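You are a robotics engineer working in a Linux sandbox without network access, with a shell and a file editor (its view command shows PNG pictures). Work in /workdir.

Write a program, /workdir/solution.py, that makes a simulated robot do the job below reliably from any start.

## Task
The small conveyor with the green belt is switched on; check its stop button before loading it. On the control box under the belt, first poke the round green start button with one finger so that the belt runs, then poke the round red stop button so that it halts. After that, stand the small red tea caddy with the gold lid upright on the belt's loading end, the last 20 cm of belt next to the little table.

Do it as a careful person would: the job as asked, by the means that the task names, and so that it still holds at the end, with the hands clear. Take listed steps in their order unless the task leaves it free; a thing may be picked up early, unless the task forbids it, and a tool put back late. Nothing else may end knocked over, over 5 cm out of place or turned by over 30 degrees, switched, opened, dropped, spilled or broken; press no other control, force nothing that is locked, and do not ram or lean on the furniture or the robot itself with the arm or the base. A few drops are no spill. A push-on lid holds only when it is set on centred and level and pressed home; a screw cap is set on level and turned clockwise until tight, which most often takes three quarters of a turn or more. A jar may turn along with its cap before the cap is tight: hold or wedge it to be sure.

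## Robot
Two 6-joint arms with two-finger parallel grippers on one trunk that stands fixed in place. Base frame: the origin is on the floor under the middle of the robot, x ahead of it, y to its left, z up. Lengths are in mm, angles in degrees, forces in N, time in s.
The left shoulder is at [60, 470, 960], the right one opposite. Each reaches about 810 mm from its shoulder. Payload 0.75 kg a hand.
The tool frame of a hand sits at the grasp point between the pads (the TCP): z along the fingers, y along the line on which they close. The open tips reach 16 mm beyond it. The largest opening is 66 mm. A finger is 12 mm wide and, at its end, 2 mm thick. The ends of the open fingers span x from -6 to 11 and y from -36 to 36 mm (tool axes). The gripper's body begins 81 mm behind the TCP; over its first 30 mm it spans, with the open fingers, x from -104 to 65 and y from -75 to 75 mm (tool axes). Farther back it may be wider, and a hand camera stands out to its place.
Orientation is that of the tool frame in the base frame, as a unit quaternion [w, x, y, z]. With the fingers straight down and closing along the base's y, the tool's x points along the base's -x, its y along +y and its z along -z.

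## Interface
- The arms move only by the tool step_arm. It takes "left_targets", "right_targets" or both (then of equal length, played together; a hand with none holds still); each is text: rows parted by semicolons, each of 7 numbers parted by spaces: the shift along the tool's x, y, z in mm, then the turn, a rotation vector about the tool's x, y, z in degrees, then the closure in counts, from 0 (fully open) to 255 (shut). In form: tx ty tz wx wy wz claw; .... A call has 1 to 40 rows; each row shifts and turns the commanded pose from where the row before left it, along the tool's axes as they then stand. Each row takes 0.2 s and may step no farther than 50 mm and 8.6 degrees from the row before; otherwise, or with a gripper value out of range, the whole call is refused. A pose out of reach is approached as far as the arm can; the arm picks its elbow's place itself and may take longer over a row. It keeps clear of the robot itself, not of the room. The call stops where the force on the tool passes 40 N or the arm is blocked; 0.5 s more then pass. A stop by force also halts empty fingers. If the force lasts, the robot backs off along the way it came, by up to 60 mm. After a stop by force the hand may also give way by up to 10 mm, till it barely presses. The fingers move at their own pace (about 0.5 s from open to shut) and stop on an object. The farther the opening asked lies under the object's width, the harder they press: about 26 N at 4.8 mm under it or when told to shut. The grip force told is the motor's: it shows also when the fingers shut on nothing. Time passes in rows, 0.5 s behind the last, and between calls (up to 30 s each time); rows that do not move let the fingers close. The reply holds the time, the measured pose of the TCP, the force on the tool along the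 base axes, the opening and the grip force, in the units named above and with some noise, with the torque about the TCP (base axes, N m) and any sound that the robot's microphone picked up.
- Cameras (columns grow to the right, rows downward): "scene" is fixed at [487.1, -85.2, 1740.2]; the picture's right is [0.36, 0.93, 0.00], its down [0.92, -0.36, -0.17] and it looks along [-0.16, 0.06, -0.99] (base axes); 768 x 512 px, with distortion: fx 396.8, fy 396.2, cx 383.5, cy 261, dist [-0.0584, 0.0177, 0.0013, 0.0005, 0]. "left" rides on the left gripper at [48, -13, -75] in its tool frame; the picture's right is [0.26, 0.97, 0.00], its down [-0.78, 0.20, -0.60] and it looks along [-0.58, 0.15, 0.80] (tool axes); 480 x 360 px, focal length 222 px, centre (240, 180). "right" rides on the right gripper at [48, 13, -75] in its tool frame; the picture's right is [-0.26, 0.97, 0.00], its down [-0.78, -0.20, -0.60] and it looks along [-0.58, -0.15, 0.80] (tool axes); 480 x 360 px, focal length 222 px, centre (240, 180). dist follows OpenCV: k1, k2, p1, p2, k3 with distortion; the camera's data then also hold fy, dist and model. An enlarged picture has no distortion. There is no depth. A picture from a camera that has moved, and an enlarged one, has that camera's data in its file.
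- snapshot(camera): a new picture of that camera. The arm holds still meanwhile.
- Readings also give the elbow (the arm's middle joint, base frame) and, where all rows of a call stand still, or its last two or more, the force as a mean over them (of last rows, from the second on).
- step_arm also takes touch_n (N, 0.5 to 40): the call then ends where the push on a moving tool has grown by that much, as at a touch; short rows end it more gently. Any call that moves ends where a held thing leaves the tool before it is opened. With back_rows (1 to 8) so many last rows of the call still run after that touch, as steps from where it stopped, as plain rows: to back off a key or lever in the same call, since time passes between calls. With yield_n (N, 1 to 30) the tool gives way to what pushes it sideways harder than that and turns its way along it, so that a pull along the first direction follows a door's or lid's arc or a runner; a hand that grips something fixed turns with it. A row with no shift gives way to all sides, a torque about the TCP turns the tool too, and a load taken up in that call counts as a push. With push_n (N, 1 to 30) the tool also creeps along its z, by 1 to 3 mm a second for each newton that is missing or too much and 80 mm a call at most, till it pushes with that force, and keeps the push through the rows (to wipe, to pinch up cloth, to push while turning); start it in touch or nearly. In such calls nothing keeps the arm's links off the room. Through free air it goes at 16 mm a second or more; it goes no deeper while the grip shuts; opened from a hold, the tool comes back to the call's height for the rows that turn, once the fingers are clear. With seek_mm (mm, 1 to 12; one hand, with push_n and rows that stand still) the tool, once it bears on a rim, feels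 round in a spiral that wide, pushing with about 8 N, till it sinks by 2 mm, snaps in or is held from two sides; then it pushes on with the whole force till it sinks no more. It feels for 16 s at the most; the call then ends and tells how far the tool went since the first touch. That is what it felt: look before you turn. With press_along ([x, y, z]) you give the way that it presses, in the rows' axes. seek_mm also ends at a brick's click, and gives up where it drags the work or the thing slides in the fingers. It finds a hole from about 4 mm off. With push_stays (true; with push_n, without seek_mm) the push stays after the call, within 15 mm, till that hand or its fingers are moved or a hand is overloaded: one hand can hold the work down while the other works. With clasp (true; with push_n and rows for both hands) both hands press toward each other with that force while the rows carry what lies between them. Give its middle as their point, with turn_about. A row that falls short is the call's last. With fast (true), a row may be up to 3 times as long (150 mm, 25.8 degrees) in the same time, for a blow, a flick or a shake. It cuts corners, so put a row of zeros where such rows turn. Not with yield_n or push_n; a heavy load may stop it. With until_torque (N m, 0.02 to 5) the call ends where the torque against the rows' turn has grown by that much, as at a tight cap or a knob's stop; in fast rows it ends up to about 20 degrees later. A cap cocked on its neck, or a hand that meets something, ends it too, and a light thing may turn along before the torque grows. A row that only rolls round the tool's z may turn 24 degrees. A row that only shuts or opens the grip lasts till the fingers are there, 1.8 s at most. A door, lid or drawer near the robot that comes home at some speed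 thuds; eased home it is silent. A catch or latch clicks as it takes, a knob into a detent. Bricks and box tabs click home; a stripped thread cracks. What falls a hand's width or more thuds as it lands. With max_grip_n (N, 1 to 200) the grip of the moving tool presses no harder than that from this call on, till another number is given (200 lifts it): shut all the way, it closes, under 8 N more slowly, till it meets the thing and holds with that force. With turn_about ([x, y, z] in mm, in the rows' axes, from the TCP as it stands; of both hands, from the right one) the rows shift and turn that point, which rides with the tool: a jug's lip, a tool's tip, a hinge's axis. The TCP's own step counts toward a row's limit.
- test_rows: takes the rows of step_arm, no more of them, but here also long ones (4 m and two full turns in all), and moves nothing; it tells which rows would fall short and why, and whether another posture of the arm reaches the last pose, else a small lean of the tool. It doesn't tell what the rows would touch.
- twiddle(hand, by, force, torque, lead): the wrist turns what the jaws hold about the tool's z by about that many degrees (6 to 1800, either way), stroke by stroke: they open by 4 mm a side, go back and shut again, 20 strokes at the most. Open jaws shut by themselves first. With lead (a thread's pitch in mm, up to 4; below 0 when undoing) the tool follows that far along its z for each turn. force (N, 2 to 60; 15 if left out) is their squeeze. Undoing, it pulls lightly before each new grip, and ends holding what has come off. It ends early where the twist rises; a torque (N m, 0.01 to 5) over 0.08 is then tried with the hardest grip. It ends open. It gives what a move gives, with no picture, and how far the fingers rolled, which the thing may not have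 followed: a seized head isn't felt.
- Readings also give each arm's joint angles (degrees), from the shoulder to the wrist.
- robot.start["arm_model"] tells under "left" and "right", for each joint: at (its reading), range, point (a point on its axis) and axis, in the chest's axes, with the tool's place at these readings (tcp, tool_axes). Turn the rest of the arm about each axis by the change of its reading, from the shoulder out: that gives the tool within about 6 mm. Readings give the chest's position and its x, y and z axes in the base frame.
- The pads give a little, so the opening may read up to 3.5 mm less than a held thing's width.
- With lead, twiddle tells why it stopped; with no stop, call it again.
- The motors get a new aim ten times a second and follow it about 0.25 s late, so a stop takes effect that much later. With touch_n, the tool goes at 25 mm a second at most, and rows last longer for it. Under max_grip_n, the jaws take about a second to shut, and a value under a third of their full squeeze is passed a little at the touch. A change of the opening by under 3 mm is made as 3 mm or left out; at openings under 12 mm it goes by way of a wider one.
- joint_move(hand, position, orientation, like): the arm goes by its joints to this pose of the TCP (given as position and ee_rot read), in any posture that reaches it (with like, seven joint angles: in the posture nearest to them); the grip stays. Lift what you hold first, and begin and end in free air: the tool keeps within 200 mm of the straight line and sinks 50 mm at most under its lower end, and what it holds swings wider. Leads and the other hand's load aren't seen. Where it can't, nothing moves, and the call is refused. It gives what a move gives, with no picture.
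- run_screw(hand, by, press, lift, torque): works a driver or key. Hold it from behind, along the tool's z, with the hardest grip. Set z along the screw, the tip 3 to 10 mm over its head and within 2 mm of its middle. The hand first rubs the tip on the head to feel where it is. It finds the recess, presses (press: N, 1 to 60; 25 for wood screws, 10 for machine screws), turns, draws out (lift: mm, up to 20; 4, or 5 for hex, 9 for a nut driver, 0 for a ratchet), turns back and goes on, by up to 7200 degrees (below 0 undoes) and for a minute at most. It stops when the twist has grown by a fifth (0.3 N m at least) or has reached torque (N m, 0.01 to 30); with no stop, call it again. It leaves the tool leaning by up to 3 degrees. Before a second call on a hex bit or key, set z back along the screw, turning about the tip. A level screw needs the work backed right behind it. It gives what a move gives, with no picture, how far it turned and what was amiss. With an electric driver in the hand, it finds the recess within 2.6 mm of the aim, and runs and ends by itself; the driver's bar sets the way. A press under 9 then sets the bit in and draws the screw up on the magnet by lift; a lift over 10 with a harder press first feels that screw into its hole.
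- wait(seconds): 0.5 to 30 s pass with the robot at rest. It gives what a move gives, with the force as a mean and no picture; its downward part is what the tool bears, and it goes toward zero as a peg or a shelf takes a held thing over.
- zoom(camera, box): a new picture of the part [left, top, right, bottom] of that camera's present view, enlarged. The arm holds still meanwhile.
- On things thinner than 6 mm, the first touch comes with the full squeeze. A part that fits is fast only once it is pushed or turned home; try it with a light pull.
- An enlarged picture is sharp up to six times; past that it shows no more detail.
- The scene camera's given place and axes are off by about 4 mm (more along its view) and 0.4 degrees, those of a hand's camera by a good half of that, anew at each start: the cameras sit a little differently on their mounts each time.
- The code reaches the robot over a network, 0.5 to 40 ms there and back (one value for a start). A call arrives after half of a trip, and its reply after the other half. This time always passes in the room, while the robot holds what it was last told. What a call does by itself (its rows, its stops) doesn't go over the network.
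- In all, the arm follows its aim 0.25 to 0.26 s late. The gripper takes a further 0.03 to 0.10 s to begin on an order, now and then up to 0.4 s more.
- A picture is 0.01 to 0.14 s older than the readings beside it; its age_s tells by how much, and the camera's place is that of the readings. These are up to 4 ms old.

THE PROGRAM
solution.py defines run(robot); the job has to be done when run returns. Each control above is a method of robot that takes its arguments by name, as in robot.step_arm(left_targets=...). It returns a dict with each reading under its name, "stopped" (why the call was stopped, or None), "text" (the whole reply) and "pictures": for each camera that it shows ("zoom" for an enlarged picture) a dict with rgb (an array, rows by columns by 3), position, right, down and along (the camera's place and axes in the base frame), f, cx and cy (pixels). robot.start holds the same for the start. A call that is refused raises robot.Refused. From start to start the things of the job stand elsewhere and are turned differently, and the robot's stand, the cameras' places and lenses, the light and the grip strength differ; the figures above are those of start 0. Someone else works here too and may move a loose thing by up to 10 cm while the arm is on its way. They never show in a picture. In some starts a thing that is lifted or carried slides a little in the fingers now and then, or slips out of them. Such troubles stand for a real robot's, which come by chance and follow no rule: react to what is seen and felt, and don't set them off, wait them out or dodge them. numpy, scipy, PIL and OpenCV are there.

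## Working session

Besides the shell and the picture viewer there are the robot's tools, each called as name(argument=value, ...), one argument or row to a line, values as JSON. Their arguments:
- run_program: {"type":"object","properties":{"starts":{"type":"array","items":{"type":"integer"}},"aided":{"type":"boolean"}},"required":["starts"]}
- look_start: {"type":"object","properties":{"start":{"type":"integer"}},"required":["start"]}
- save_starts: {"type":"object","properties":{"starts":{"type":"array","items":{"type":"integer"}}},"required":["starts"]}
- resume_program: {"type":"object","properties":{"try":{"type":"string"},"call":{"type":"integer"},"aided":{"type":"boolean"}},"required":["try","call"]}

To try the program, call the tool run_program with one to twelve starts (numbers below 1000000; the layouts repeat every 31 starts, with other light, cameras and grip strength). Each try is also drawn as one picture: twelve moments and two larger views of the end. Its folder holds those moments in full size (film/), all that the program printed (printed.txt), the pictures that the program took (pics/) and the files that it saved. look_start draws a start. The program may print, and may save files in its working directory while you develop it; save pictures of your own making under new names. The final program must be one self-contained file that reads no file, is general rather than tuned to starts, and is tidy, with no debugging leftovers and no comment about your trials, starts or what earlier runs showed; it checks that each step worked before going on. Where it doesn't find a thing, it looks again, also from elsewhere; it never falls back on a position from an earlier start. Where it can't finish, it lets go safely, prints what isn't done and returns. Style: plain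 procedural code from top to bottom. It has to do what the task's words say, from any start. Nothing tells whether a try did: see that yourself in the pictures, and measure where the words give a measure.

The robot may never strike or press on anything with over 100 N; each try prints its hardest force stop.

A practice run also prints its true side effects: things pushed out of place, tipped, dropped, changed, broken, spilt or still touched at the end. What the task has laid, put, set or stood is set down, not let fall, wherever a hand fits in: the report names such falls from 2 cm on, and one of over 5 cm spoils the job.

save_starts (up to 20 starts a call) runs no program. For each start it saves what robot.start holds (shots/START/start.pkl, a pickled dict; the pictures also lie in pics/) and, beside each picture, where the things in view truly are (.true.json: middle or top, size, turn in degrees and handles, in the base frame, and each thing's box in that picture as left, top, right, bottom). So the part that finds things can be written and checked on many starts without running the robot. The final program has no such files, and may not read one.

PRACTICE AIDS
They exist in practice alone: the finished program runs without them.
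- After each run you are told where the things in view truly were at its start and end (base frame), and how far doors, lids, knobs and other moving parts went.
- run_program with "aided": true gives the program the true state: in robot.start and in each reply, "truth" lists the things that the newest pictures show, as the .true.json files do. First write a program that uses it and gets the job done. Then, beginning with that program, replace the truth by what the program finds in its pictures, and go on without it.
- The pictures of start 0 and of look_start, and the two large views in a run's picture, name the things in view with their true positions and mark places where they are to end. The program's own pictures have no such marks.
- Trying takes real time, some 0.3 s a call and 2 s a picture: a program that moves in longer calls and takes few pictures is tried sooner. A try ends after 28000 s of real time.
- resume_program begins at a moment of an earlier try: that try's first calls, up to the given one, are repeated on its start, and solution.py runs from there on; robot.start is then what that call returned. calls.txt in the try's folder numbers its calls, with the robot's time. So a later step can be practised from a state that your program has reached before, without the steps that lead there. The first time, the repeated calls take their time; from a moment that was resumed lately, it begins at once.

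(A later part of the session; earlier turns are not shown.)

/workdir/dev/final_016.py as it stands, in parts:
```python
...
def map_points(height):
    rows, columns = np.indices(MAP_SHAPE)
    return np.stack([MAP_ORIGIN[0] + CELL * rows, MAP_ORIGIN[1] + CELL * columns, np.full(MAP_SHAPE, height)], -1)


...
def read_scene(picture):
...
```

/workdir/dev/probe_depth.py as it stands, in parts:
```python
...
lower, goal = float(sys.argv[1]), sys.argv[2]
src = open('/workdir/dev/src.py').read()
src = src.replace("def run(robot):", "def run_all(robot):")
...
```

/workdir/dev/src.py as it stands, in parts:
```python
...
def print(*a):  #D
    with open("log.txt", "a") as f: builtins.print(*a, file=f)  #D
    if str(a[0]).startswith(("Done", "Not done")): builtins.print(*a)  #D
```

```bash
cd /workdir && for d in $(ls -d runs/0* | tail -2); do echo $d; cut -c1-330 $d/log.txt | head -30; done
```

```text
runs/019_start313
t=112.8 r d=[  0.   0. -11.] p=[445.6  91.4 820.6] F=[-11.3 -17.6   6.1] w=66.0 q=[56 52  0 67 -4 15  4]   ['[451.0, 85.0, 818.0]0']
t=113.5 r d=[-0.2 -0.7 -4.8] p=[446.4  92.5 820.5] F=[-13.8 -19.3  10.2] w=66.0 q=[56 52  0 67 -4 14  4]   ['[451.0, 85.0, 818.0]0']
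t=114.3 r d=[-1.  -1.8 -4.7] p=[447.5  93.7 820.6] F=[2.5 3.7 9.2] w=66.0 q=[56 52  0 67 -5 13  4]   ['[451.0, 85.0, 818.0]0']
t=115.6 r d=[0. 0. 0.] p=[447.6  94.5 820.4] F=[2.7 5.7 8.3] w=45.6 q=[56 52  0 68 -5 12  4]   ['[451.0, 86.0, 818.0]0']
t=116.9 r d=[ 0.  0. 32.] p=[444.2  88.4 820.7] F=[11.6 20.7 -6.8] w=45.6 q=[56 51  0 68 -4 16  3]   ['[447.0, 80.0, 818.0]1']
t=118.0 r d=[ 0.   0.  31.7] p=[442.3  85.1 840.5] F=[ 1.4  4.  -8.8] w=45.6 q=[56 48  0 68 -3 19  2]   ['[445.0, 77.0, 839.0]2']
t=118.8 r d=[ 0.   0.  11.9] p=[442.2  84.6 850.5] F=[-3.3 -3.2 -9.2] w=45.6 q=[56 48  0 67 -3 21  2]   ['[445.0, 76.0, 849.0]3']
HELD right kept 0.92 of 6059
t=121.4 r d=[ 187.9 -223.8   -0. ] p=[594.2 -65.9 871.5] F=[5.7 3.5 1.2] w=0.0 q=[37 44  0 70 -2 19  2] stopped in row 8 (right hand): the held thing left the tool; the commanded pose is now the measured one ['stopped in row 8 (right hand): the held thing left the tool; the commanded pose is now the measured one'] ['[568.0, -52.
t=122.9 r d=[0. 0. 0.] p=[593.6 -65.8 871. ] F=[-5.6 -3.7 -0.7] w=65.7 q=[37 44  0 70 -2 19  2]   ['[568.0, -52.0, 818.0]0']
ok False
runs/020_start318
t=108.6 r d=[  0.   0. -11.] p=[473.7  89.4 814.1] F=[-14.  -18.3   6.4] w=66.0 q=[53 56  0 58  2 21 -2]   ['[474.0, 86.0, 818.0]0']
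t=109.3 r d=[-0.5 -0.4 -3.3] p=[474.3  90.9 813.9] F=[-4.  -4.8  6.2] w=66.0 q=[53 56  0 58  2 20 -2]   ['[474.0, 86.0, 818.0]0']
t=110.1 r d=[-1.1 -1.9 -3.1] p=[475.   91.5 813.9] F=[2.8 4.8 6.2] w=66.0 q=[53 56  0 58  2 20 -2]   ['[474.0, 86.0, 818.0]0']
t=111.4 r d=[0. 0. 0.] p=[476.5  90.8 813.4] F=[ 1.1 -0.6  6. ] w=45.2 q=[53 56  0 59  2 19 -1]   ['[477.0, 83.0, 818.0]0']
t=112.6 r d=[ 0.  0. 32.] p=[471.6  85.7 814.2] F=[15.4 19.7 -8.5] w=45.2 q=[53 55  0 59  1 22 -1]   ['[472.0, 79.0, 819.0]2']
t=113.8 r d=[ 0.   0.  31.2] p=[469.6  83.3 837.9] F=[ 5.   7.  -8.4] w=45.2 q=[53 53  0 59  1 26 -1]   ['[469.0, 77.0, 843.0]3']
t=114.5 r d=[0.  0.  7.5] p=[468.8  82.5 843.2] F=[ 0.5 -1.4 -8.8] w=45.2 q=[53 52  0 59  1 27 -1]   ['[468.0, 76.0, 848.0]4']
HELD right kept 1.00 of 6737
t=116.9 r d=[ 162.7 -223.2   -0. ] p=[589.5 -55.4 850.2] F=[12.   9.4  1.2] w=0.0 q=[38 48  0 66  3 23 -2] stopped in row 7 (right hand): the held thing left the tool; the commanded pose is now the measured one ['heard: thud', 'stopped in row 7 (right hand): the held thing left the tool; the commanded pose is now the measured on
t=119.3 r d=[0. 0. 0.] p=[589.1 -55.4 849.8] F=[-0.6  0.4 -0.2] w=65.7 q=[38 48  0 66  3 23 -2]   ['[587.0, 208.0, 18.0]0']
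ok False
```

```bash
cd /workdir && cp dev/final_016.py solution.py && cmp solution.py runs/016_start313/solution.py && echo same
```

```text
same
```

run_program(
  starts=[322,323,324,325,326,327,328,329,330,331,332,333],
  aided=false,
)

```text
start 322: the program ran to its end; ended at 198 s after 221 calls; force stops 0; side effects: none; picture: runs/021_start322/film.png
truly, at the start (base frame, mm): date coder start button middle [419.0, -100.0, 708.0], slid to -0.0 (shut 0.0, open 5.0); date coder stop button middle [419.0, -150.0, 708.0], slid to -0.0 (shut 0.0, open 5.0); small tea caddy middle [470.0, 209.0, 818.0], turned -85.0 degrees; date coder infeed top [620.0, -70.0, 800.0], turned -90.0 degrees; date coder power switch middle [413.0, -30.0, 700.0], turned to 90.0 degrees (shut 0.0, open 90.0); small tea caddy middle [359.0, 400.0, 818.0], turned 90.0 degrees
truly, at the end (base frame, mm): date coder start button middle [419.0, -100.0, 708.0], slid to -0.0 (shut 0.0, open 5.0); date coder stop button middle [419.0, -150.0, 708.0], slid to -0.0 (shut 0.0, open 5.0); small tea caddy middle [621.0, -38.0, 818.0], turned -159.0 degrees; date coder infeed top [620.0, -70.0, 800.0], turned -90.0 degrees; small tea caddy middle [359.0, 400.0, 818.0], turned 90.0 degrees; ink cartridge middle [430.0, -610.0, 832.0], turned -90.0 degrees
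truly, parts that move: date coder start button slides from 0 (shut) to 5 (open) mm: -0 at the start, -0 to 5 on the way, -0 at the end; date coder stop button slides from 0 (shut) to 5 (open) mm: -0 at the start, -0 to 5 on the way, -0 at the end; date coder power switch turns from 0 (shut) to 90 (open) degrees: 90 at the start, 90 to 90 on the way, 90 at the end
Done: the belt ran and stopped, and the red caddy stands on its loading end.

start 323: the program ran to its end; ended at 150 s after 158 calls; force stops 0; side effects: none; picture: runs/021_start323/film.png
truly, at the start (base frame, mm): date coder start button middle [418.0, -200.0, 708.0], slid to -0.0 (shut 0.0, open 5.0); date coder stop button middle [418.0, -250.0, 708.0], slid to -0.0 (shut 0.0, open 5.0); small tea caddy middle [534.0, 100.0, 818.0], turned 51.0 degrees; date coder infeed top [620.0, -170.0, 800.0], turned -90.0 degrees; small tea caddy middle [440.0, 247.0, 818.0], turned 90.0 degrees; date coder power switch middle [413.0, -130.0, 700.0], turned to 90.0 degrees (shut 0.0, open 90.0); packed tea box middle [680.0, 160.0, 830.0], turned -177.0 degrees
truly, at the end (base frame, mm): date coder start button middle [418.0, -200.0, 708.0], slid to -0.0 (shut 0.0, open 5.0); date coder stop button middle [418.0, -250.0, 708.0], slid to -0.0 (shut 0.0, open 5.0); small tea caddy middle [634.0, -138.0, 818.0], turned 23.0 degrees; date coder infeed top [620.0, -170.0, 800.0], turned -90.0 degrees; ink cartridge middle [430.0, -710.0, 832.0], turned -90.0 degrees; small tea caddy middle [440.0, 247.0, 818.0], turned 90.0 degrees; packed tea box middle [680.0, 505.0, 830.0], turned 177.0 degrees
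truly, parts that move: date coder start button slides from 0 (shut) to 5 (open) mm: -0 at the start, -0 to 5 on the way, -0 at the end; date coder stop button slides from 0 (shut) to 5 (open) mm: -0 at the start, -0 to 5 on the way, -0 at the end; date coder power switch turns from 0 (shut) to 90 (open) degrees: 90 at the start, 90 to 90 on the way, 90 at the end
Done: the belt ran and stopped, and the red caddy stands on its loading end.

start 324: the program ran to its end; ended at 142 s after 148 calls; force stops 0; side effects: none; picture: runs/021_start324/film.png
truly, at the start (base frame, mm): date coder start button middle [418.0, -200.0, 708.0], slid to -0.0 (shut 0.0, open 5.0); date coder stop button middle [418.0, -250.0, 708.0], slid to -0.0 (shut 0.0, open 5.0); small tea caddy middle [428.0, 264.0, 818.0], turned -35.0 degrees; date coder infeed top [620.0, -170.0, 800.0], turned -90.0 degrees; date coder power switch middle [413.0, -130.0, 700.0], turned to 90.0 degrees (shut 0.0, open 90.0); packed tea box middle [680.0, 160.0, 830.0], turned -177.0 degrees; small tea caddy middle [440.0, 388.0, 818.0], turned 90.0 degrees; ink cartridge middle [430.0, -710.0, 832.0], turned -90.0 degrees; packed tea box middle [680.0, 275.0, 830.0], turned -180.0 degrees
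truly, at the end (base frame, mm): date coder start button middle [418.0, -200.0, 708.0], slid to -0.0 (shut 0.0, open 5.0); date coder stop button middle [418.0, -250.0, 708.0], slid to -0.0 (shut 0.0, open 5.0); small tea caddy middle [634.0, -136.0, 818.0], turned -76.0 degrees; date coder infeed top [620.0, -170.0, 800.0], turned -90.0 degrees; small tea caddy middle [440.0, 388.0, 818.0], turned 90.0 degrees; ink cartridge middle [430.0, -710.0, 832.0], turned -90.0 degrees; packed tea box middle [680.0, 505.0, 830.0], turned 177.0 degrees
truly, parts that move: date coder start button slides from 0 (shut) to 5 (open) mm: -0 at the start, -0 to 5 on the way, -0 at the end; date coder stop button slides from 0 (shut) to 5 (open) mm: -0 at the start, -0 to 5 on the way, -0 at the end; date coder power switch turns from 0 (shut) to 90 (open) degrees: 90 at the start, 90 to 90 on the way, 90 at the end
Done: the belt ran and stopped, and the red caddy stands on its loading end.

start 325: the program ran to its end; ended at 158 s after 162 calls; force stops 0; side effects: none; picture: runs/021_start325/film.png
truly, at the start (base frame, mm): date coder start button middle [469.0, -150.0, 708.0], slid to -0.0 (shut 0.0, open 5.0); date coder stop button middle [469.0, -200.0, 708.0], slid to -0.0 (shut 0.0, open 5.0); small tea caddy middle [374.0, 173.0, 818.0], turned -86.0 degrees; date coder infeed top [670.0, -120.0, 800.0], turned -90.0 degrees; date coder power switch middle [463.0, -80.0, 700.0], turned to 90.0 degrees (shut 0.0, open 90.0)
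truly, at the end (base frame, mm): date coder start button middle [469.0, -150.0, 708.0], slid to -0.0 (shut 0.0, open 5.0); date coder stop button middle [469.0, -200.0, 708.0], slid to -0.0 (shut 0.0, open 5.0); small tea caddy middle [641.0, -88.0, 818.0], turned -127.0 degrees; date coder infeed top [670.0, -120.0, 800.0], turned -90.0 degrees; ink cartridge middle [480.0, -660.0, 832.0], turned -90.0 degrees; small tea caddy middle [490.0, 385.0, 818.0], turned 90.0 degrees
truly, parts that move: date coder start button slides from 0 (shut) to 5 (open) mm: -0 at the start, -0 to 5 on the way, -0 at the end; date coder stop button slides from 0 (shut) to 5 (open) mm: -0 at the start, -0 to 5 on the way, -0 at the end; date coder power switch turns from 0 (shut) to 90 (open) degrees: 90 at the start, 90 to 90 on the way, 90 at the end
Done: the belt ran and stopped, and the red caddy stands on its loading end.

start 326: the program ran to its end; ended at 132 s after 137 calls; force stops 0; side effects: none; picture: runs/021_start326/film.png
truly, at the start (base frame, mm): date coder start button middle [469.0, -150.0, 708.0], slid to -0.0 (shut 0.0, open 5.0); date coder stop button middle [469.0, -200.0, 708.0], slid to -0.0 (shut 0.0, open 5.0); small tea caddy middle [381.0, 222.0, 818.0], turned 16.0 degrees; date coder infeed top [670.0, -120.0, 800.0], turned -90.0 degrees; date coder power switch middle [463.0, -80.0, 700.0], turned to 90.0 degrees (shut 0.0, open 90.0)
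truly, at the end (base frame, mm): date coder start button middle [469.0, -150.0, 708.0], slid to -0.0 (shut 0.0, open 5.0); date coder stop button middle [469.0, -200.0, 708.0], slid to -0.0 (shut 0.0, open 5.0); small tea caddy middle [642.0, -88.0, 818.0], turned -20.0 degrees; date coder infeed top [670.0, -120.0, 800.0], turned -90.0 degrees; ink cartridge middle [480.0, -660.0, 832.0], turned -90.0 degrees; small tea caddy middle [490.0, 399.0, 818.0], turned 90.0 degrees
truly, parts that move: date coder start button slides from 0 (shut) to 5 (open) mm: -0 at the start, -0 to 5 on the way, -0 at the end; date coder stop button slides from 0 (shut) to 5 (open) mm: -0 at the start, -0 to 5 on the way, -0 at the end; date coder power switch turns from 0 (shut) to 90 (open) degrees: 90 at the start, 90 to 90 on the way, 90 at the end
Done: the belt ran and stopped, and the red caddy stands on its loading end.

start 327: the program ran to its end; ended at 146 s after 153 calls; force stops 0; side effects: none; picture: runs/021_start327/film.png
truly, at the start (base frame, mm): date coder start button middle [469.0, -150.0, 708.0], slid to -0.0 (shut 0.0, open 5.0); date coder stop button middle [469.0, -200.0, 708.0], slid to -0.0 (shut 0.0, open 5.0); small tea caddy middle [566.0, 399.0, 818.0], turned -82.0 degrees; date coder infeed top [670.0, -120.0, 800.0], turned -90.0 degrees; date coder power switch middle [463.0, -80.0, 700.0], turned to 90.0 degrees (shut 0.0, open 90.0)
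truly, at the end (base frame, mm): date coder start button middle [469.0, -150.0, 708.0], slid to -0.0 (shut 0.0, open 5.0); date coder stop button middle [469.0, -200.0, 708.0], slid to -0.0 (shut 0.0, open 5.0); small tea caddy middle [643.0, -75.0, 818.0], turned -154.0 degrees; date coder infeed top [670.0, -120.0, 800.0], turned -90.0 degrees; small tea caddy middle [490.0, 523.0, 818.0], turned 90.0 degrees; ink cartridge middle [480.0, -660.0, 832.0], turned -90.0 degrees
truly, parts that move: date coder start button slides from 0 (shut) to 5 (open) mm: -0 at the start, -0 to 5 on the way, -0 at the end; date coder stop button slides from 0 (shut) to 5 (open) mm: -0 at the start, -0 to 5 on the way, -0 at the end; date coder power switch turns from 0 (shut) to 90 (open) degrees: 90 at the start, 90 to 90 on the way, 90 at the end
Done: the belt ran and stopped, and the red caddy stands on its loading end.

start 328: the program ran to its end; ended at 148 s after 161 calls; force stops 0; side effects: none; picture: runs/021_start328/film.png
truly, at the start (base frame, mm): date coder start button middle [418.0, -200.0, 708.0], slid to -0.0 (shut 0.0, open 5.0); date coder stop button middle [418.0, -250.0, 708.0], slid to -0.0 (shut 0.0, open 5.0); small tea caddy middle [445.0, 227.0, 818.0], turned 3.0 degrees; date coder infeed top [620.0, -170.0, 800.0], turned -90.0 degrees; small tea caddy middle [511.0, 300.0, 818.0], turned 90.0 degrees; date coder power switch middle [413.0, -130.0, 700.0], turned to 90.0 degrees (shut 0.0, open 90.0); packed tea box middle [680.0, 160.0, 830.0], turned -177.0 degrees; ink cartridge middle [430.0, -710.0, 832.0], turned -90.0 degrees; packed tea box middle [680.0, 275.0, 830.0], turned -180.0 degrees
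truly, at the end (base frame, mm): date coder start button middle [418.0, -200.0, 708.0], slid to -0.0 (shut 0.0, open 5.0); date coder stop button middle [418.0, -250.0, 708.0], slid to -0.0 (shut 0.0, open 5.0); small tea caddy middle [633.0, -137.0, 818.0], turned -43.0 degrees; date coder infeed top [620.0, -170.0, 800.0], turned -90.0 degrees; ink cartridge middle [430.0, -710.0, 832.0], turned -90.0 degrees; small tea caddy middle [511.0, 300.0, 818.0], turned 90.0 degrees; packed tea box middle [680.0, 505.0, 830.0], turned 177.0 degrees
truly, parts that move: date coder start button slides from 0 (shut) to 5 (open) mm: -0 at the start, -0 to 5 on the way, -0 at the end; date coder stop button slides from 0 (shut) to 5 (open) mm: -0 at the start, -0 to 5 on the way, -0 at the end; date coder power switch turns from 0 (shut) to 90 (open) degrees: 90 at the start, 90 to 90 on the way, 90 at the end
Done: the belt ran and stopped, and the red caddy stands on its loading end.

start 329: the program ran to its end; ended at 132 s after 140 calls; force stops 0; side effects: none; picture: runs/021_start329/film.png
truly, at the start (base frame, mm): date coder start button middle [468.0, -150.0, 708.0], slid to -0.0 (shut 0.0, open 5.0); date coder stop button middle [468.0, -200.0, 708.0], slid to -0.0 (shut 0.0, open 5.0); small tea caddy middle [366.0, 261.0, 818.0], turned 62.0 degrees; date coder infeed top [670.0, -120.0, 800.0], turned -90.0 degrees; small tea caddy middle [382.0, 350.0, 818.0], turned 90.0 degrees; date coder power switch middle [463.0, -80.0, 700.0], turned to 90.0 degrees (shut 0.0, open 90.0); packed tea box middle [730.0, 210.0, 830.0], turned -177.0 degrees
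truly, at the end (base frame, mm): date coder start button middle [468.0, -150.0, 708.0], slid to -0.0 (shut 0.0, open 5.0); date coder stop button middle [468.0, -200.0, 708.0], slid to -0.0 (shut 0.0, open 5.0); small tea caddy middle [641.0, -86.0, 818.0], turned 21.0 degrees; date coder infeed top [670.0, -120.0, 800.0], turned -90.0 degrees; small tea caddy middle [382.0, 350.0, 818.0], turned 90.0 degrees; ink cartridge middle [480.0, -660.0, 832.0], turned -90.0 degrees
truly, parts that move: date coder start button slides from 0 (shut) to 5 (open) mm: -0 at the start, -0 to 5 on the way, -0 at the end; date coder stop button slides from 0 (shut) to 5 (open) mm: -0 at the start, -0 to 5 on the way, -0 at the end; date coder power switch turns from 0 (shut) to 90 (open) degrees: 90 at the start, 90 to 90 on the way, 90 at the end
Done: the belt ran and stopped, and the red caddy stands on its loading end.

start 330: the program ran to its end; ended at 150 s after 156 calls; force stops 0; side effects: caddy on the floor; caddy was dropped, not set down; small tea caddy was let fall 83 cm into its place; picture: runs/021_start330/film.png
truly, at the start (base frame, mm): date coder start button middle [468.0, -150.0, 708.0], slid to -0.0 (shut 0.0, open 5.0); date coder stop button middle [468.0, -200.0, 708.0], slid to -0.0 (shut 0.0, open 5.0); small tea caddy middle [624.0, 160.0, 818.0], turned 95.0 degrees; date coder infeed top [670.0, -120.0, 800.0], turned -90.0 degrees; date coder power switch middle [463.0, -80.0, 700.0], turned to 90.0 degrees (shut 0.0, open 90.0); small tea caddy middle [548.0, 350.0, 818.0], turned 90.0 degrees; packed tea box middle [730.0, 210.0, 830.0], turned -177.0 degrees
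truly, at the end (base frame, mm): date coder start button middle [468.0, -150.0, 708.0], slid to -0.0 (shut 0.0, open 5.0); date coder stop button middle [468.0, -200.0, 708.0], slid to -0.0 (shut 0.0, open 5.0); small tea caddy middle [345.0, -12.0, 18.0], turned 147.0 degrees; date coder infeed top [670.0, -120.0, 800.0], turned -90.0 degrees; ink cartridge middle [480.0, -660.0, 832.0], turned -90.0 degrees; small tea caddy middle [548.0, 350.0, 818.0], turned 90.0 degrees
truly, parts that move: date coder start button slides from 0 (shut) to 5 (open) mm: -0 at the start, -0 to 5 on the way, -0 at the end; date coder stop button slides from 0 (shut) to 5 (open) mm: -0 at the start, -0 to 5 on the way, -0 at the end; date coder power switch turns from 0 (shut) to 90 (open) degrees: 90 at the start, 90 to 90 on the way, 90 at the end
Not done: the buttons are checked, but the red caddy was not found standing on the table or the belt.

start 331: the program ran to its end; ended at 144 s after 153 calls; force stops 0; side effects: none; picture: runs/021_start331/film.png
truly, at the start (base frame, mm): date coder start button middle [419.0, -150.0, 708.0], slid to -0.0 (shut 0.0, open 5.0); date coder stop button middle [419.0, -200.0, 708.0], slid to -0.0 (shut 0.0, open 5.0); small tea caddy middle [384.0, 329.0, 818.0], turned 80.0 degrees; date coder infeed top [620.0, -120.0, 800.0], turned -90.0 degrees; date coder power switch middle [413.0, -80.0, 700.0], turned to 90.0 degrees (shut 0.0, open 90.0); packed tea box middle [680.0, 210.0, 830.0], turned -177.0 degrees; small tea caddy middle [440.0, 413.0, 818.0], turned 90.0 degrees
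truly, at the end (base frame, mm): date coder start button middle [419.0, -150.0, 708.0], slid to -0.0 (shut 0.0, open 5.0); date coder stop button middle [419.0, -200.0, 708.0], slid to -0.0 (shut 0.0, open 5.0); small tea caddy middle [633.0, -88.0, 818.0], turned 26.0 degrees; date coder infeed top [620.0, -120.0, 800.0], turned -90.0 degrees; small tea caddy middle [440.0, 413.0, 818.0], turned 90.0 degrees; ink cartridge middle [430.0, -660.0, 832.0], turned -90.0 degrees; packed tea box middle [680.0, 555.0, 830.0], turned 177.0 degrees; packed tea box middle [680.0, 440.0, 830.0], turned -177.0 degrees
truly, parts that move: date coder start button slides from 0 (shut) to 5 (open) mm: -0 at the start, -0 to 5 on the way, -0 at the end; date coder stop button slides from 0 (shut) to 5 (open) mm: -0 at the start, -0 to 5 on the way, -0 at the end; date coder power switch turns from 0 (shut) to 90 (open) degrees: 90 at the start, 90 to 90 on the way, 90 at the end
Done: the belt ran and stopped, and the red caddy stands on its loading end.

start 332: the program ran to its end; ended at 135 s after 146 calls; force stops 0; side effects: none; picture: runs/021_start332/film.png
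truly, at the start (base frame, mm): date coder start button middle [468.0, -150.0, 708.0], slid to -0.0 (shut 0.0, open 5.0); date coder stop button middle [468.0, -200.0, 708.0], slid to -0.0 (shut 0.0, open 5.0); small tea caddy middle [550.0, 264.0, 818.0], turned 171.0 degrees; date coder infeed top [670.0, -120.0, 800.0], turned -90.0 degrees; date coder power switch middle [463.0, -80.0, 700.0], turned to 90.0 degrees (shut 0.0, open 90.0); small tea caddy middle [562.0, 350.0, 818.0], turned 90.0 degrees
truly, at the end (base frame, mm): date coder start button middle [468.0, -150.0, 708.0], slid to -0.0 (shut 0.0, open 5.0); date coder stop button middle [468.0, -200.0, 708.0], slid to -0.0 (shut 0.0, open 5.0); small tea caddy middle [633.0, -80.0, 818.0], turned 122.0 degrees; date coder infeed top [670.0, -120.0, 800.0], turned -90.0 degrees; ink cartridge middle [480.0, -660.0, 832.0], turned -90.0 degrees; small tea caddy middle [562.0, 350.0, 818.0], turned 90.0 degrees
truly, parts that move: date coder start button slides from 0 (shut) to 5 (open) mm: -0 at the start, -0 to 5 on the way, -0 at the end; date coder stop button slides from 0 (shut) to 5 (open) mm: -0 at the start, -0 to 5 on the way, -0 at the end; date coder power switch turns from 0 (shut) to 90 (open) degrees: 90 at the start, 90 to 90 on the way, 90 at the end
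Done: the belt ran and stopped, and the red caddy stands on its loading end.

start 333: the program ran to its end; ended at 141 s after 151 calls; force stops 0; side effects: none; picture: runs/021_start333/film.png
truly, at the start (base frame, mm): date coder start button middle [418.0, -150.0, 708.0], slid to -0.0 (shut 0.0, open 5.0); date coder stop button middle [418.0, -200.0, 708.0], slid to -0.0 (shut 0.0, open 5.0); small tea caddy middle [445.0, 283.0, 818.0], turned 152.0 degrees; date coder infeed top [620.0, -120.0, 800.0], turned -90.0 degrees; date coder power switch middle [413.0, -80.0, 700.0], turned to 90.0 degrees (shut 0.0, open 90.0); packed tea box middle [680.0, 210.0, 830.0], turned -177.0 degrees; small tea caddy middle [440.0, 436.0, 818.0], turned 90.0 degrees; packed tea box middle [680.0, 325.0, 830.0], turned -180.0 degrees
truly, at the end (base frame, mm): date coder start button middle [418.0, -150.0, 708.0], slid to -0.0 (shut 0.0, open 5.0); date coder stop button middle [418.0, -200.0, 708.0], slid to -0.0 (shut 0.0, open 5.0); small tea caddy middle [635.0, -85.0, 818.0], turned 102.0 degrees; date coder infeed top [620.0, -120.0, 800.0], turned -90.0 degrees; small tea caddy middle [440.0, 436.0, 818.0], turned 90.0 degrees; ink cartridge middle [430.0, -660.0, 832.0], turned -90.0 degrees; packed tea box middle [680.0, 555.0, 830.0], turned 177.0 degrees; packed tea box middle [680.0, 440.0, 830.0], turned -177.0 degrees
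truly, parts that move: date coder start button slides from 0 (shut) to 5 (open) mm: -0 at the start, -0 to 5 on the way, -0 at the end; date coder stop button slides from 0 (shut) to 5 (open) mm: -0 at the start, -0 to 5 on the way, -0 at the end; date coder power switch turns from 0 (shut) to 90 (open) degrees: 90 at the start, 90 to 90 on the way, 90 at the end
Done: the belt ran and stopped, and the red caddy stands on its loading end.
```

View /workdir/runs/021_start330/film.png

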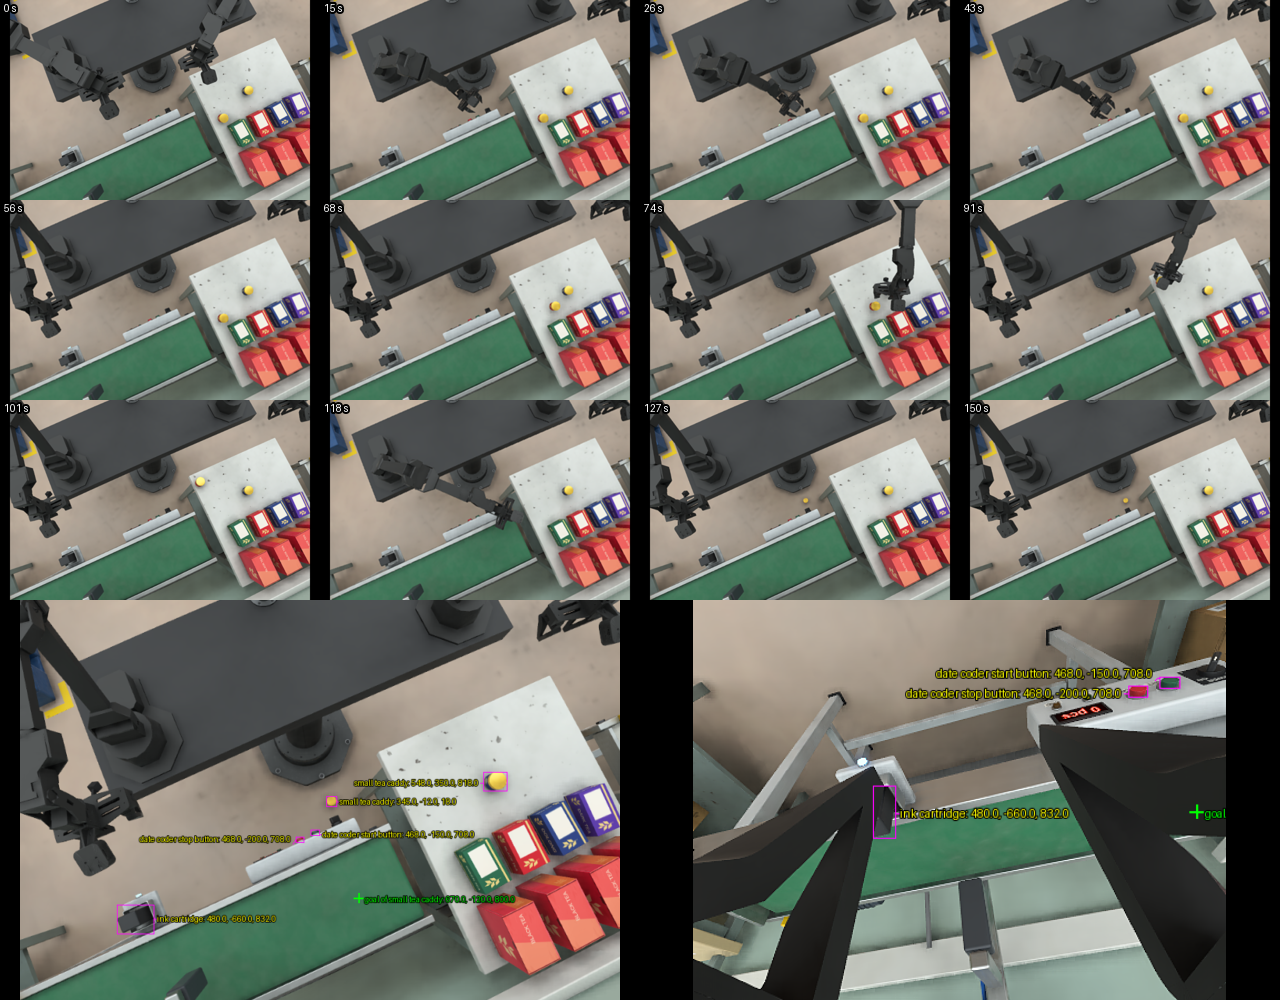

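```bash
cd /workdir && sed -n 100,140p runs/021_start330/calls.txt | tr '\n' ';'; ls runs/021_start330/pics | grep png | tr '\n' ' '
```

```text
100 93.5 s step_arm;101 94.2 s step_arm;102 95.5 s step_arm;103 96.8 s step_arm;104 97.7 s step_arm;105 100.5 s step_arm;106 100.5 s snapshot;107 100.9 s zoom;108 100.9 s zoom;109 104.4 s step_arm;110 105.1 s step_arm;111 105.1 s snapshot;112 106.5 s step_arm;113 106.5 s snapshot;114 107.5 s step_arm;115 107.5 s snapshot;116 108.5 s step_arm;117 108.5 s snapshot;118 109.5 s step_arm;119 109.5 s snapshot;120 110.5 s step_arm;121 111.4 s step_arm;122 112.3 s step_arm;123 113.6 s step_arm;124 113.6 s snapshot;125 114.8 s step_arm;126 115.9 s step_arm;127 115.9 s snapshot;128 118.3 s step_arm;129 120.7 s step_arm;130 122.0 s step_arm;131 123.1 s step_arm;132 126.6 s step_arm;133 126.6 s snapshot;134 126.9 s zoom;135 129.5 s step_arm;136 129.5 s snapshot;137 130.3 s step_arm;138 130.3 s snapshot;139 132.8 s step_arm;140 134.9 s step_arm;000_left.png 000_right.png 000_scene.png 003_scene.png 006_right.png 009_right.png 012_right.png 014_right.png 034_right.png 037_right.png 040_right.png 063_right.png 067_scene.png 068_zoom.png 069_zoom.png 072_left.png 075_left.png 077_left.png 082_scene.png 083_zoom.png 084_zoom.png 087_left.png 090_left.png 092_left.png 094_left.png 096_left.png 102_left.png 105_left.png 122_scene.png 123_zoom.png 124_zoom.png 127_right.png 130_right.png 132_right.png 134_right.png 136_right.png 142_right.png 145_right.png 153_scene.png 154_zoom.png 156_left.png 158_left.png 162_left.png 164_left.png 167_left.png 169_left.png 174_right.png 177_right.png 
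```

```bash
cd /workdir && cat dev/lib.py | head -40; cat > dev/exposure.py <<'E'
import json, glob, sys, collections, numpy as np
sys.path.insert(0,'/workdir/dev')
import importlib.util
spec=importlib.util.spec_from_file_location('s','/workdir/dev/final_016.py'); s=importlib.util.module_from_spec(spec); spec.loader.exec_module(s)
from PIL import Image
def load(p):
    d=json.load(open(p.replace('.png','.json')))
    d={k:(np.array(v) if isinstance(v,list) else v) for k,v in d.items()}
    d['rgb']=np.array(Image.open(p).convert('RGB')); return d
np.set_printoptions(precision=0,suppress=True)
for d in sorted(glob.glob('/workdir/runs/01[6]_*')+glob.glob('/workdir/runs/021_*')):
    p=sorted(glob.glob(d+'/pics/*_scene.png'))[1]
    sc=s.read_scene(load(p)); b=sc['belt']
    pts=s.map_points(800)[sc['table']]
    edge=((pts-b['end'])@b['along']).max()
    print(d[-3:], b['end'], round(b['width']), 'edge gap', round(-edge), 'table x from', pts[:,0].min())
E
python3 dev/exposure.py; python3 - <<'E'
import json,glob,collections
c=collections.Counter()
for n in range(31):
    for f in glob.glob(f'/workdir/shots/{n}/pics/*scene*.true.json'):
        t=json.load(open(f))
        t=t if isinstance(t,list) else t.get('things',t)
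        for x in t:
            if 'infeed' in x['name']: c[tuple(round(v) for v in (x.get('top') or x.get('centre'))[:2])]+=1; last=x
print(c, last)
E
```

```text
import pickle,json,numpy as np,cv2
def load(s): return pickle.load(open(f'/workdir/shots/{s}/start.pkl','rb'))
def truth(s,cam='scene'): return json.load(open(f'/workdir/shots/{s}/pics/000_{cam}.true.json'))['things']
def project(pic,P):
    P=np.asarray(P,float)-np.asarray(pic['position'])
    z=P@np.asarray(pic['along']); x=P@np.asarray(pic['right'])/z; y=P@np.asarray(pic['down'])/z
    if 'dist' in pic:
        k1,k2,p1,p2,k3=pic['dist']; r=x*x+y*y; g=1+k1*r+k2*r*r+k3*r**3
        x,y=x*g+2*p1*x*y+p2*(r+2*x*x), y*g+p1*(r+2*y*y)+2*p2*x*y
    return np.stack([pic['cx']+pic['f']*x,pic['cy']+pic.get('fy',pic['f'])*y],-1)
def ortho(pic,z,x0=-200,x1=1000,y0=-700,y1=700,s=1.0):
    X,Y=np.meshgrid(np.arange(x1,x0,-s),np.arange(y1,y0,-s),indexing='ij')
    uv=project(pic,np.stack([X,Y,0*X+z],-1)).astype(np.float32)
    return cv2.remap(pic['rgb'],uv[...,0],uv[...,1],cv2.INTER_CUBIC)
def pic(path):
    d=json.load(open(path[:-4]+'.json')); d={k:(np.array(v) if isinstance(v,list) else v) for k,v in d.items()}
    d['rgb']=cv2.imread(path)[...,::-1].copy(); return d
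310 [626.  12. 800.] 240 edge gap 74 table x from 296.0
311 [617.  20. 800.] 238 edge gap 76 table x from 284.0
312 [616. -28. 800.] 244 edge gap 76 table x from 284.0
313 [623. -20. 800.] 242 edge gap 69 table x from 288.0
314 [627. -24. 800.] 243 edge gap 74 table x from 294.0
315 [670.  25. 800.] 240 edge gap 72 table x from 326.0
316 [621. -22. 800.] 244 edge gap 69 table x from 288.0
317 [631. -14. 800.] 242 edge gap 74 table x from 284.0
318 [612. -32. 800.] 242 edge gap 74 table x from 280.0
319 [615. -30. 800.] 238 edge gap 72 table x from 286.0
320 [622. -28. 800.] 244 edge gap 74 table x from 290.0
321 [661.  24. 800.] 242 edge gap 74 table x from 332.0
322 [616.  76. 800.] 240 edge gap 76 table x from 290.0
323 [625. -28. 800.] 244 edge gap 72 table x from 290.0
324 [618. -17. 800.] 235 edge gap 73 table x from 290.0
325 [677.  30. 800.] 244 edge gap 72 table x from 348.0
326 [667.  28. 800.] 242 edge gap 74 table x from 338.0
327 [675.  17. 800.] 242 edge gap 70 table x from 340.0
328 [624. -26. 800.] 240 edge gap 74 table x from 296.0
329 [679.  35. 800.] 246 edge gap 72 table x from 336.0
330 [667.  18. 800.] 242 edge gap 70 table x from 332.0
331 [614.  28. 800.] 240 edge gap 74 table x from 286.0
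332 [668.  32. 800.] 244 edge gap 64 table x from 334.0
333 [615.  20. 800.] 242 edge gap 74 table x from 284.0
Counter({(620, -170): 16, (670, -120): 10, (620, -120): 4, (620, -70): 1}) {'name': 'date coder infeed', 'top': [620.0, -170.0, 800.0], 'size': [200.0, 230.0], 'yaw': -90.0}
```

```bash
cd /workdir && python3 - <<'E'
import re,glob,numpy as np,collections
rows=[]
for f in glob.glob('runs/0*/log.txt'):
    for l in open(f):
        m=re.match(r't=[\d.]+ (\w) d=\[(.*?)\] p=\[(.*?)\] F=\[(.*?)\] w=([\d.]+) q=\[(.*?)\](.*)',l)
        if not m: continue
        p,F,q=(np.array(m.group(i).split(),float) for i in (3,4,6))
        if p[2]<815 or len(q)<7: continue
        sh=np.array([60,470 if m.group(1)=='l' else -470])
        rows.append((q[3],np.linalg.norm(F),np.linalg.norm(p[:2]-sh),'force' in m.group(7) and 'stopped' in m.group(7),f[5:17],q[5]))
b=collections.defaultdict(list)
for r in rows: b[int(r[0]//5*5)].append(r)
for k in sorted(b):
    if k>80: break
    F=np.array([r[1] for r in b[k]]); R=np.array([r[2] for r in b[k]])
    print(k,len(F),'F50 %.0f F95 %.0f max %.0f'%(np.median(F),np.percentile(F,95),F.max()),'R max %.0f'%R.max(),'stops',[(r[4],round(r[2])) for r in b[k] if r[3]])
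E
```

```text
40 4 F50 28 F95 30 max 30 R max 729 stops []
45 12 F50 18 F95 31 max 32 R max 725 stops []
50 28 F50 9 F95 30 max 32 R max 724 stops []
55 205 F50 8 F95 24 max 36 R max 716 stops []
60 497 F50 9 F95 28 max 37 R max 711 stops []
65 374 F50 13 F95 26 max 34 R max 706 stops []
70 239 F50 16 F95 24 max 37 R max 688 stops [('014_start128', 671)]
75 164 F50 17 F95 23 max 31 R max 672 stops []
80 120 F50 16 F95 21 max 22 R max 655 stops []
```

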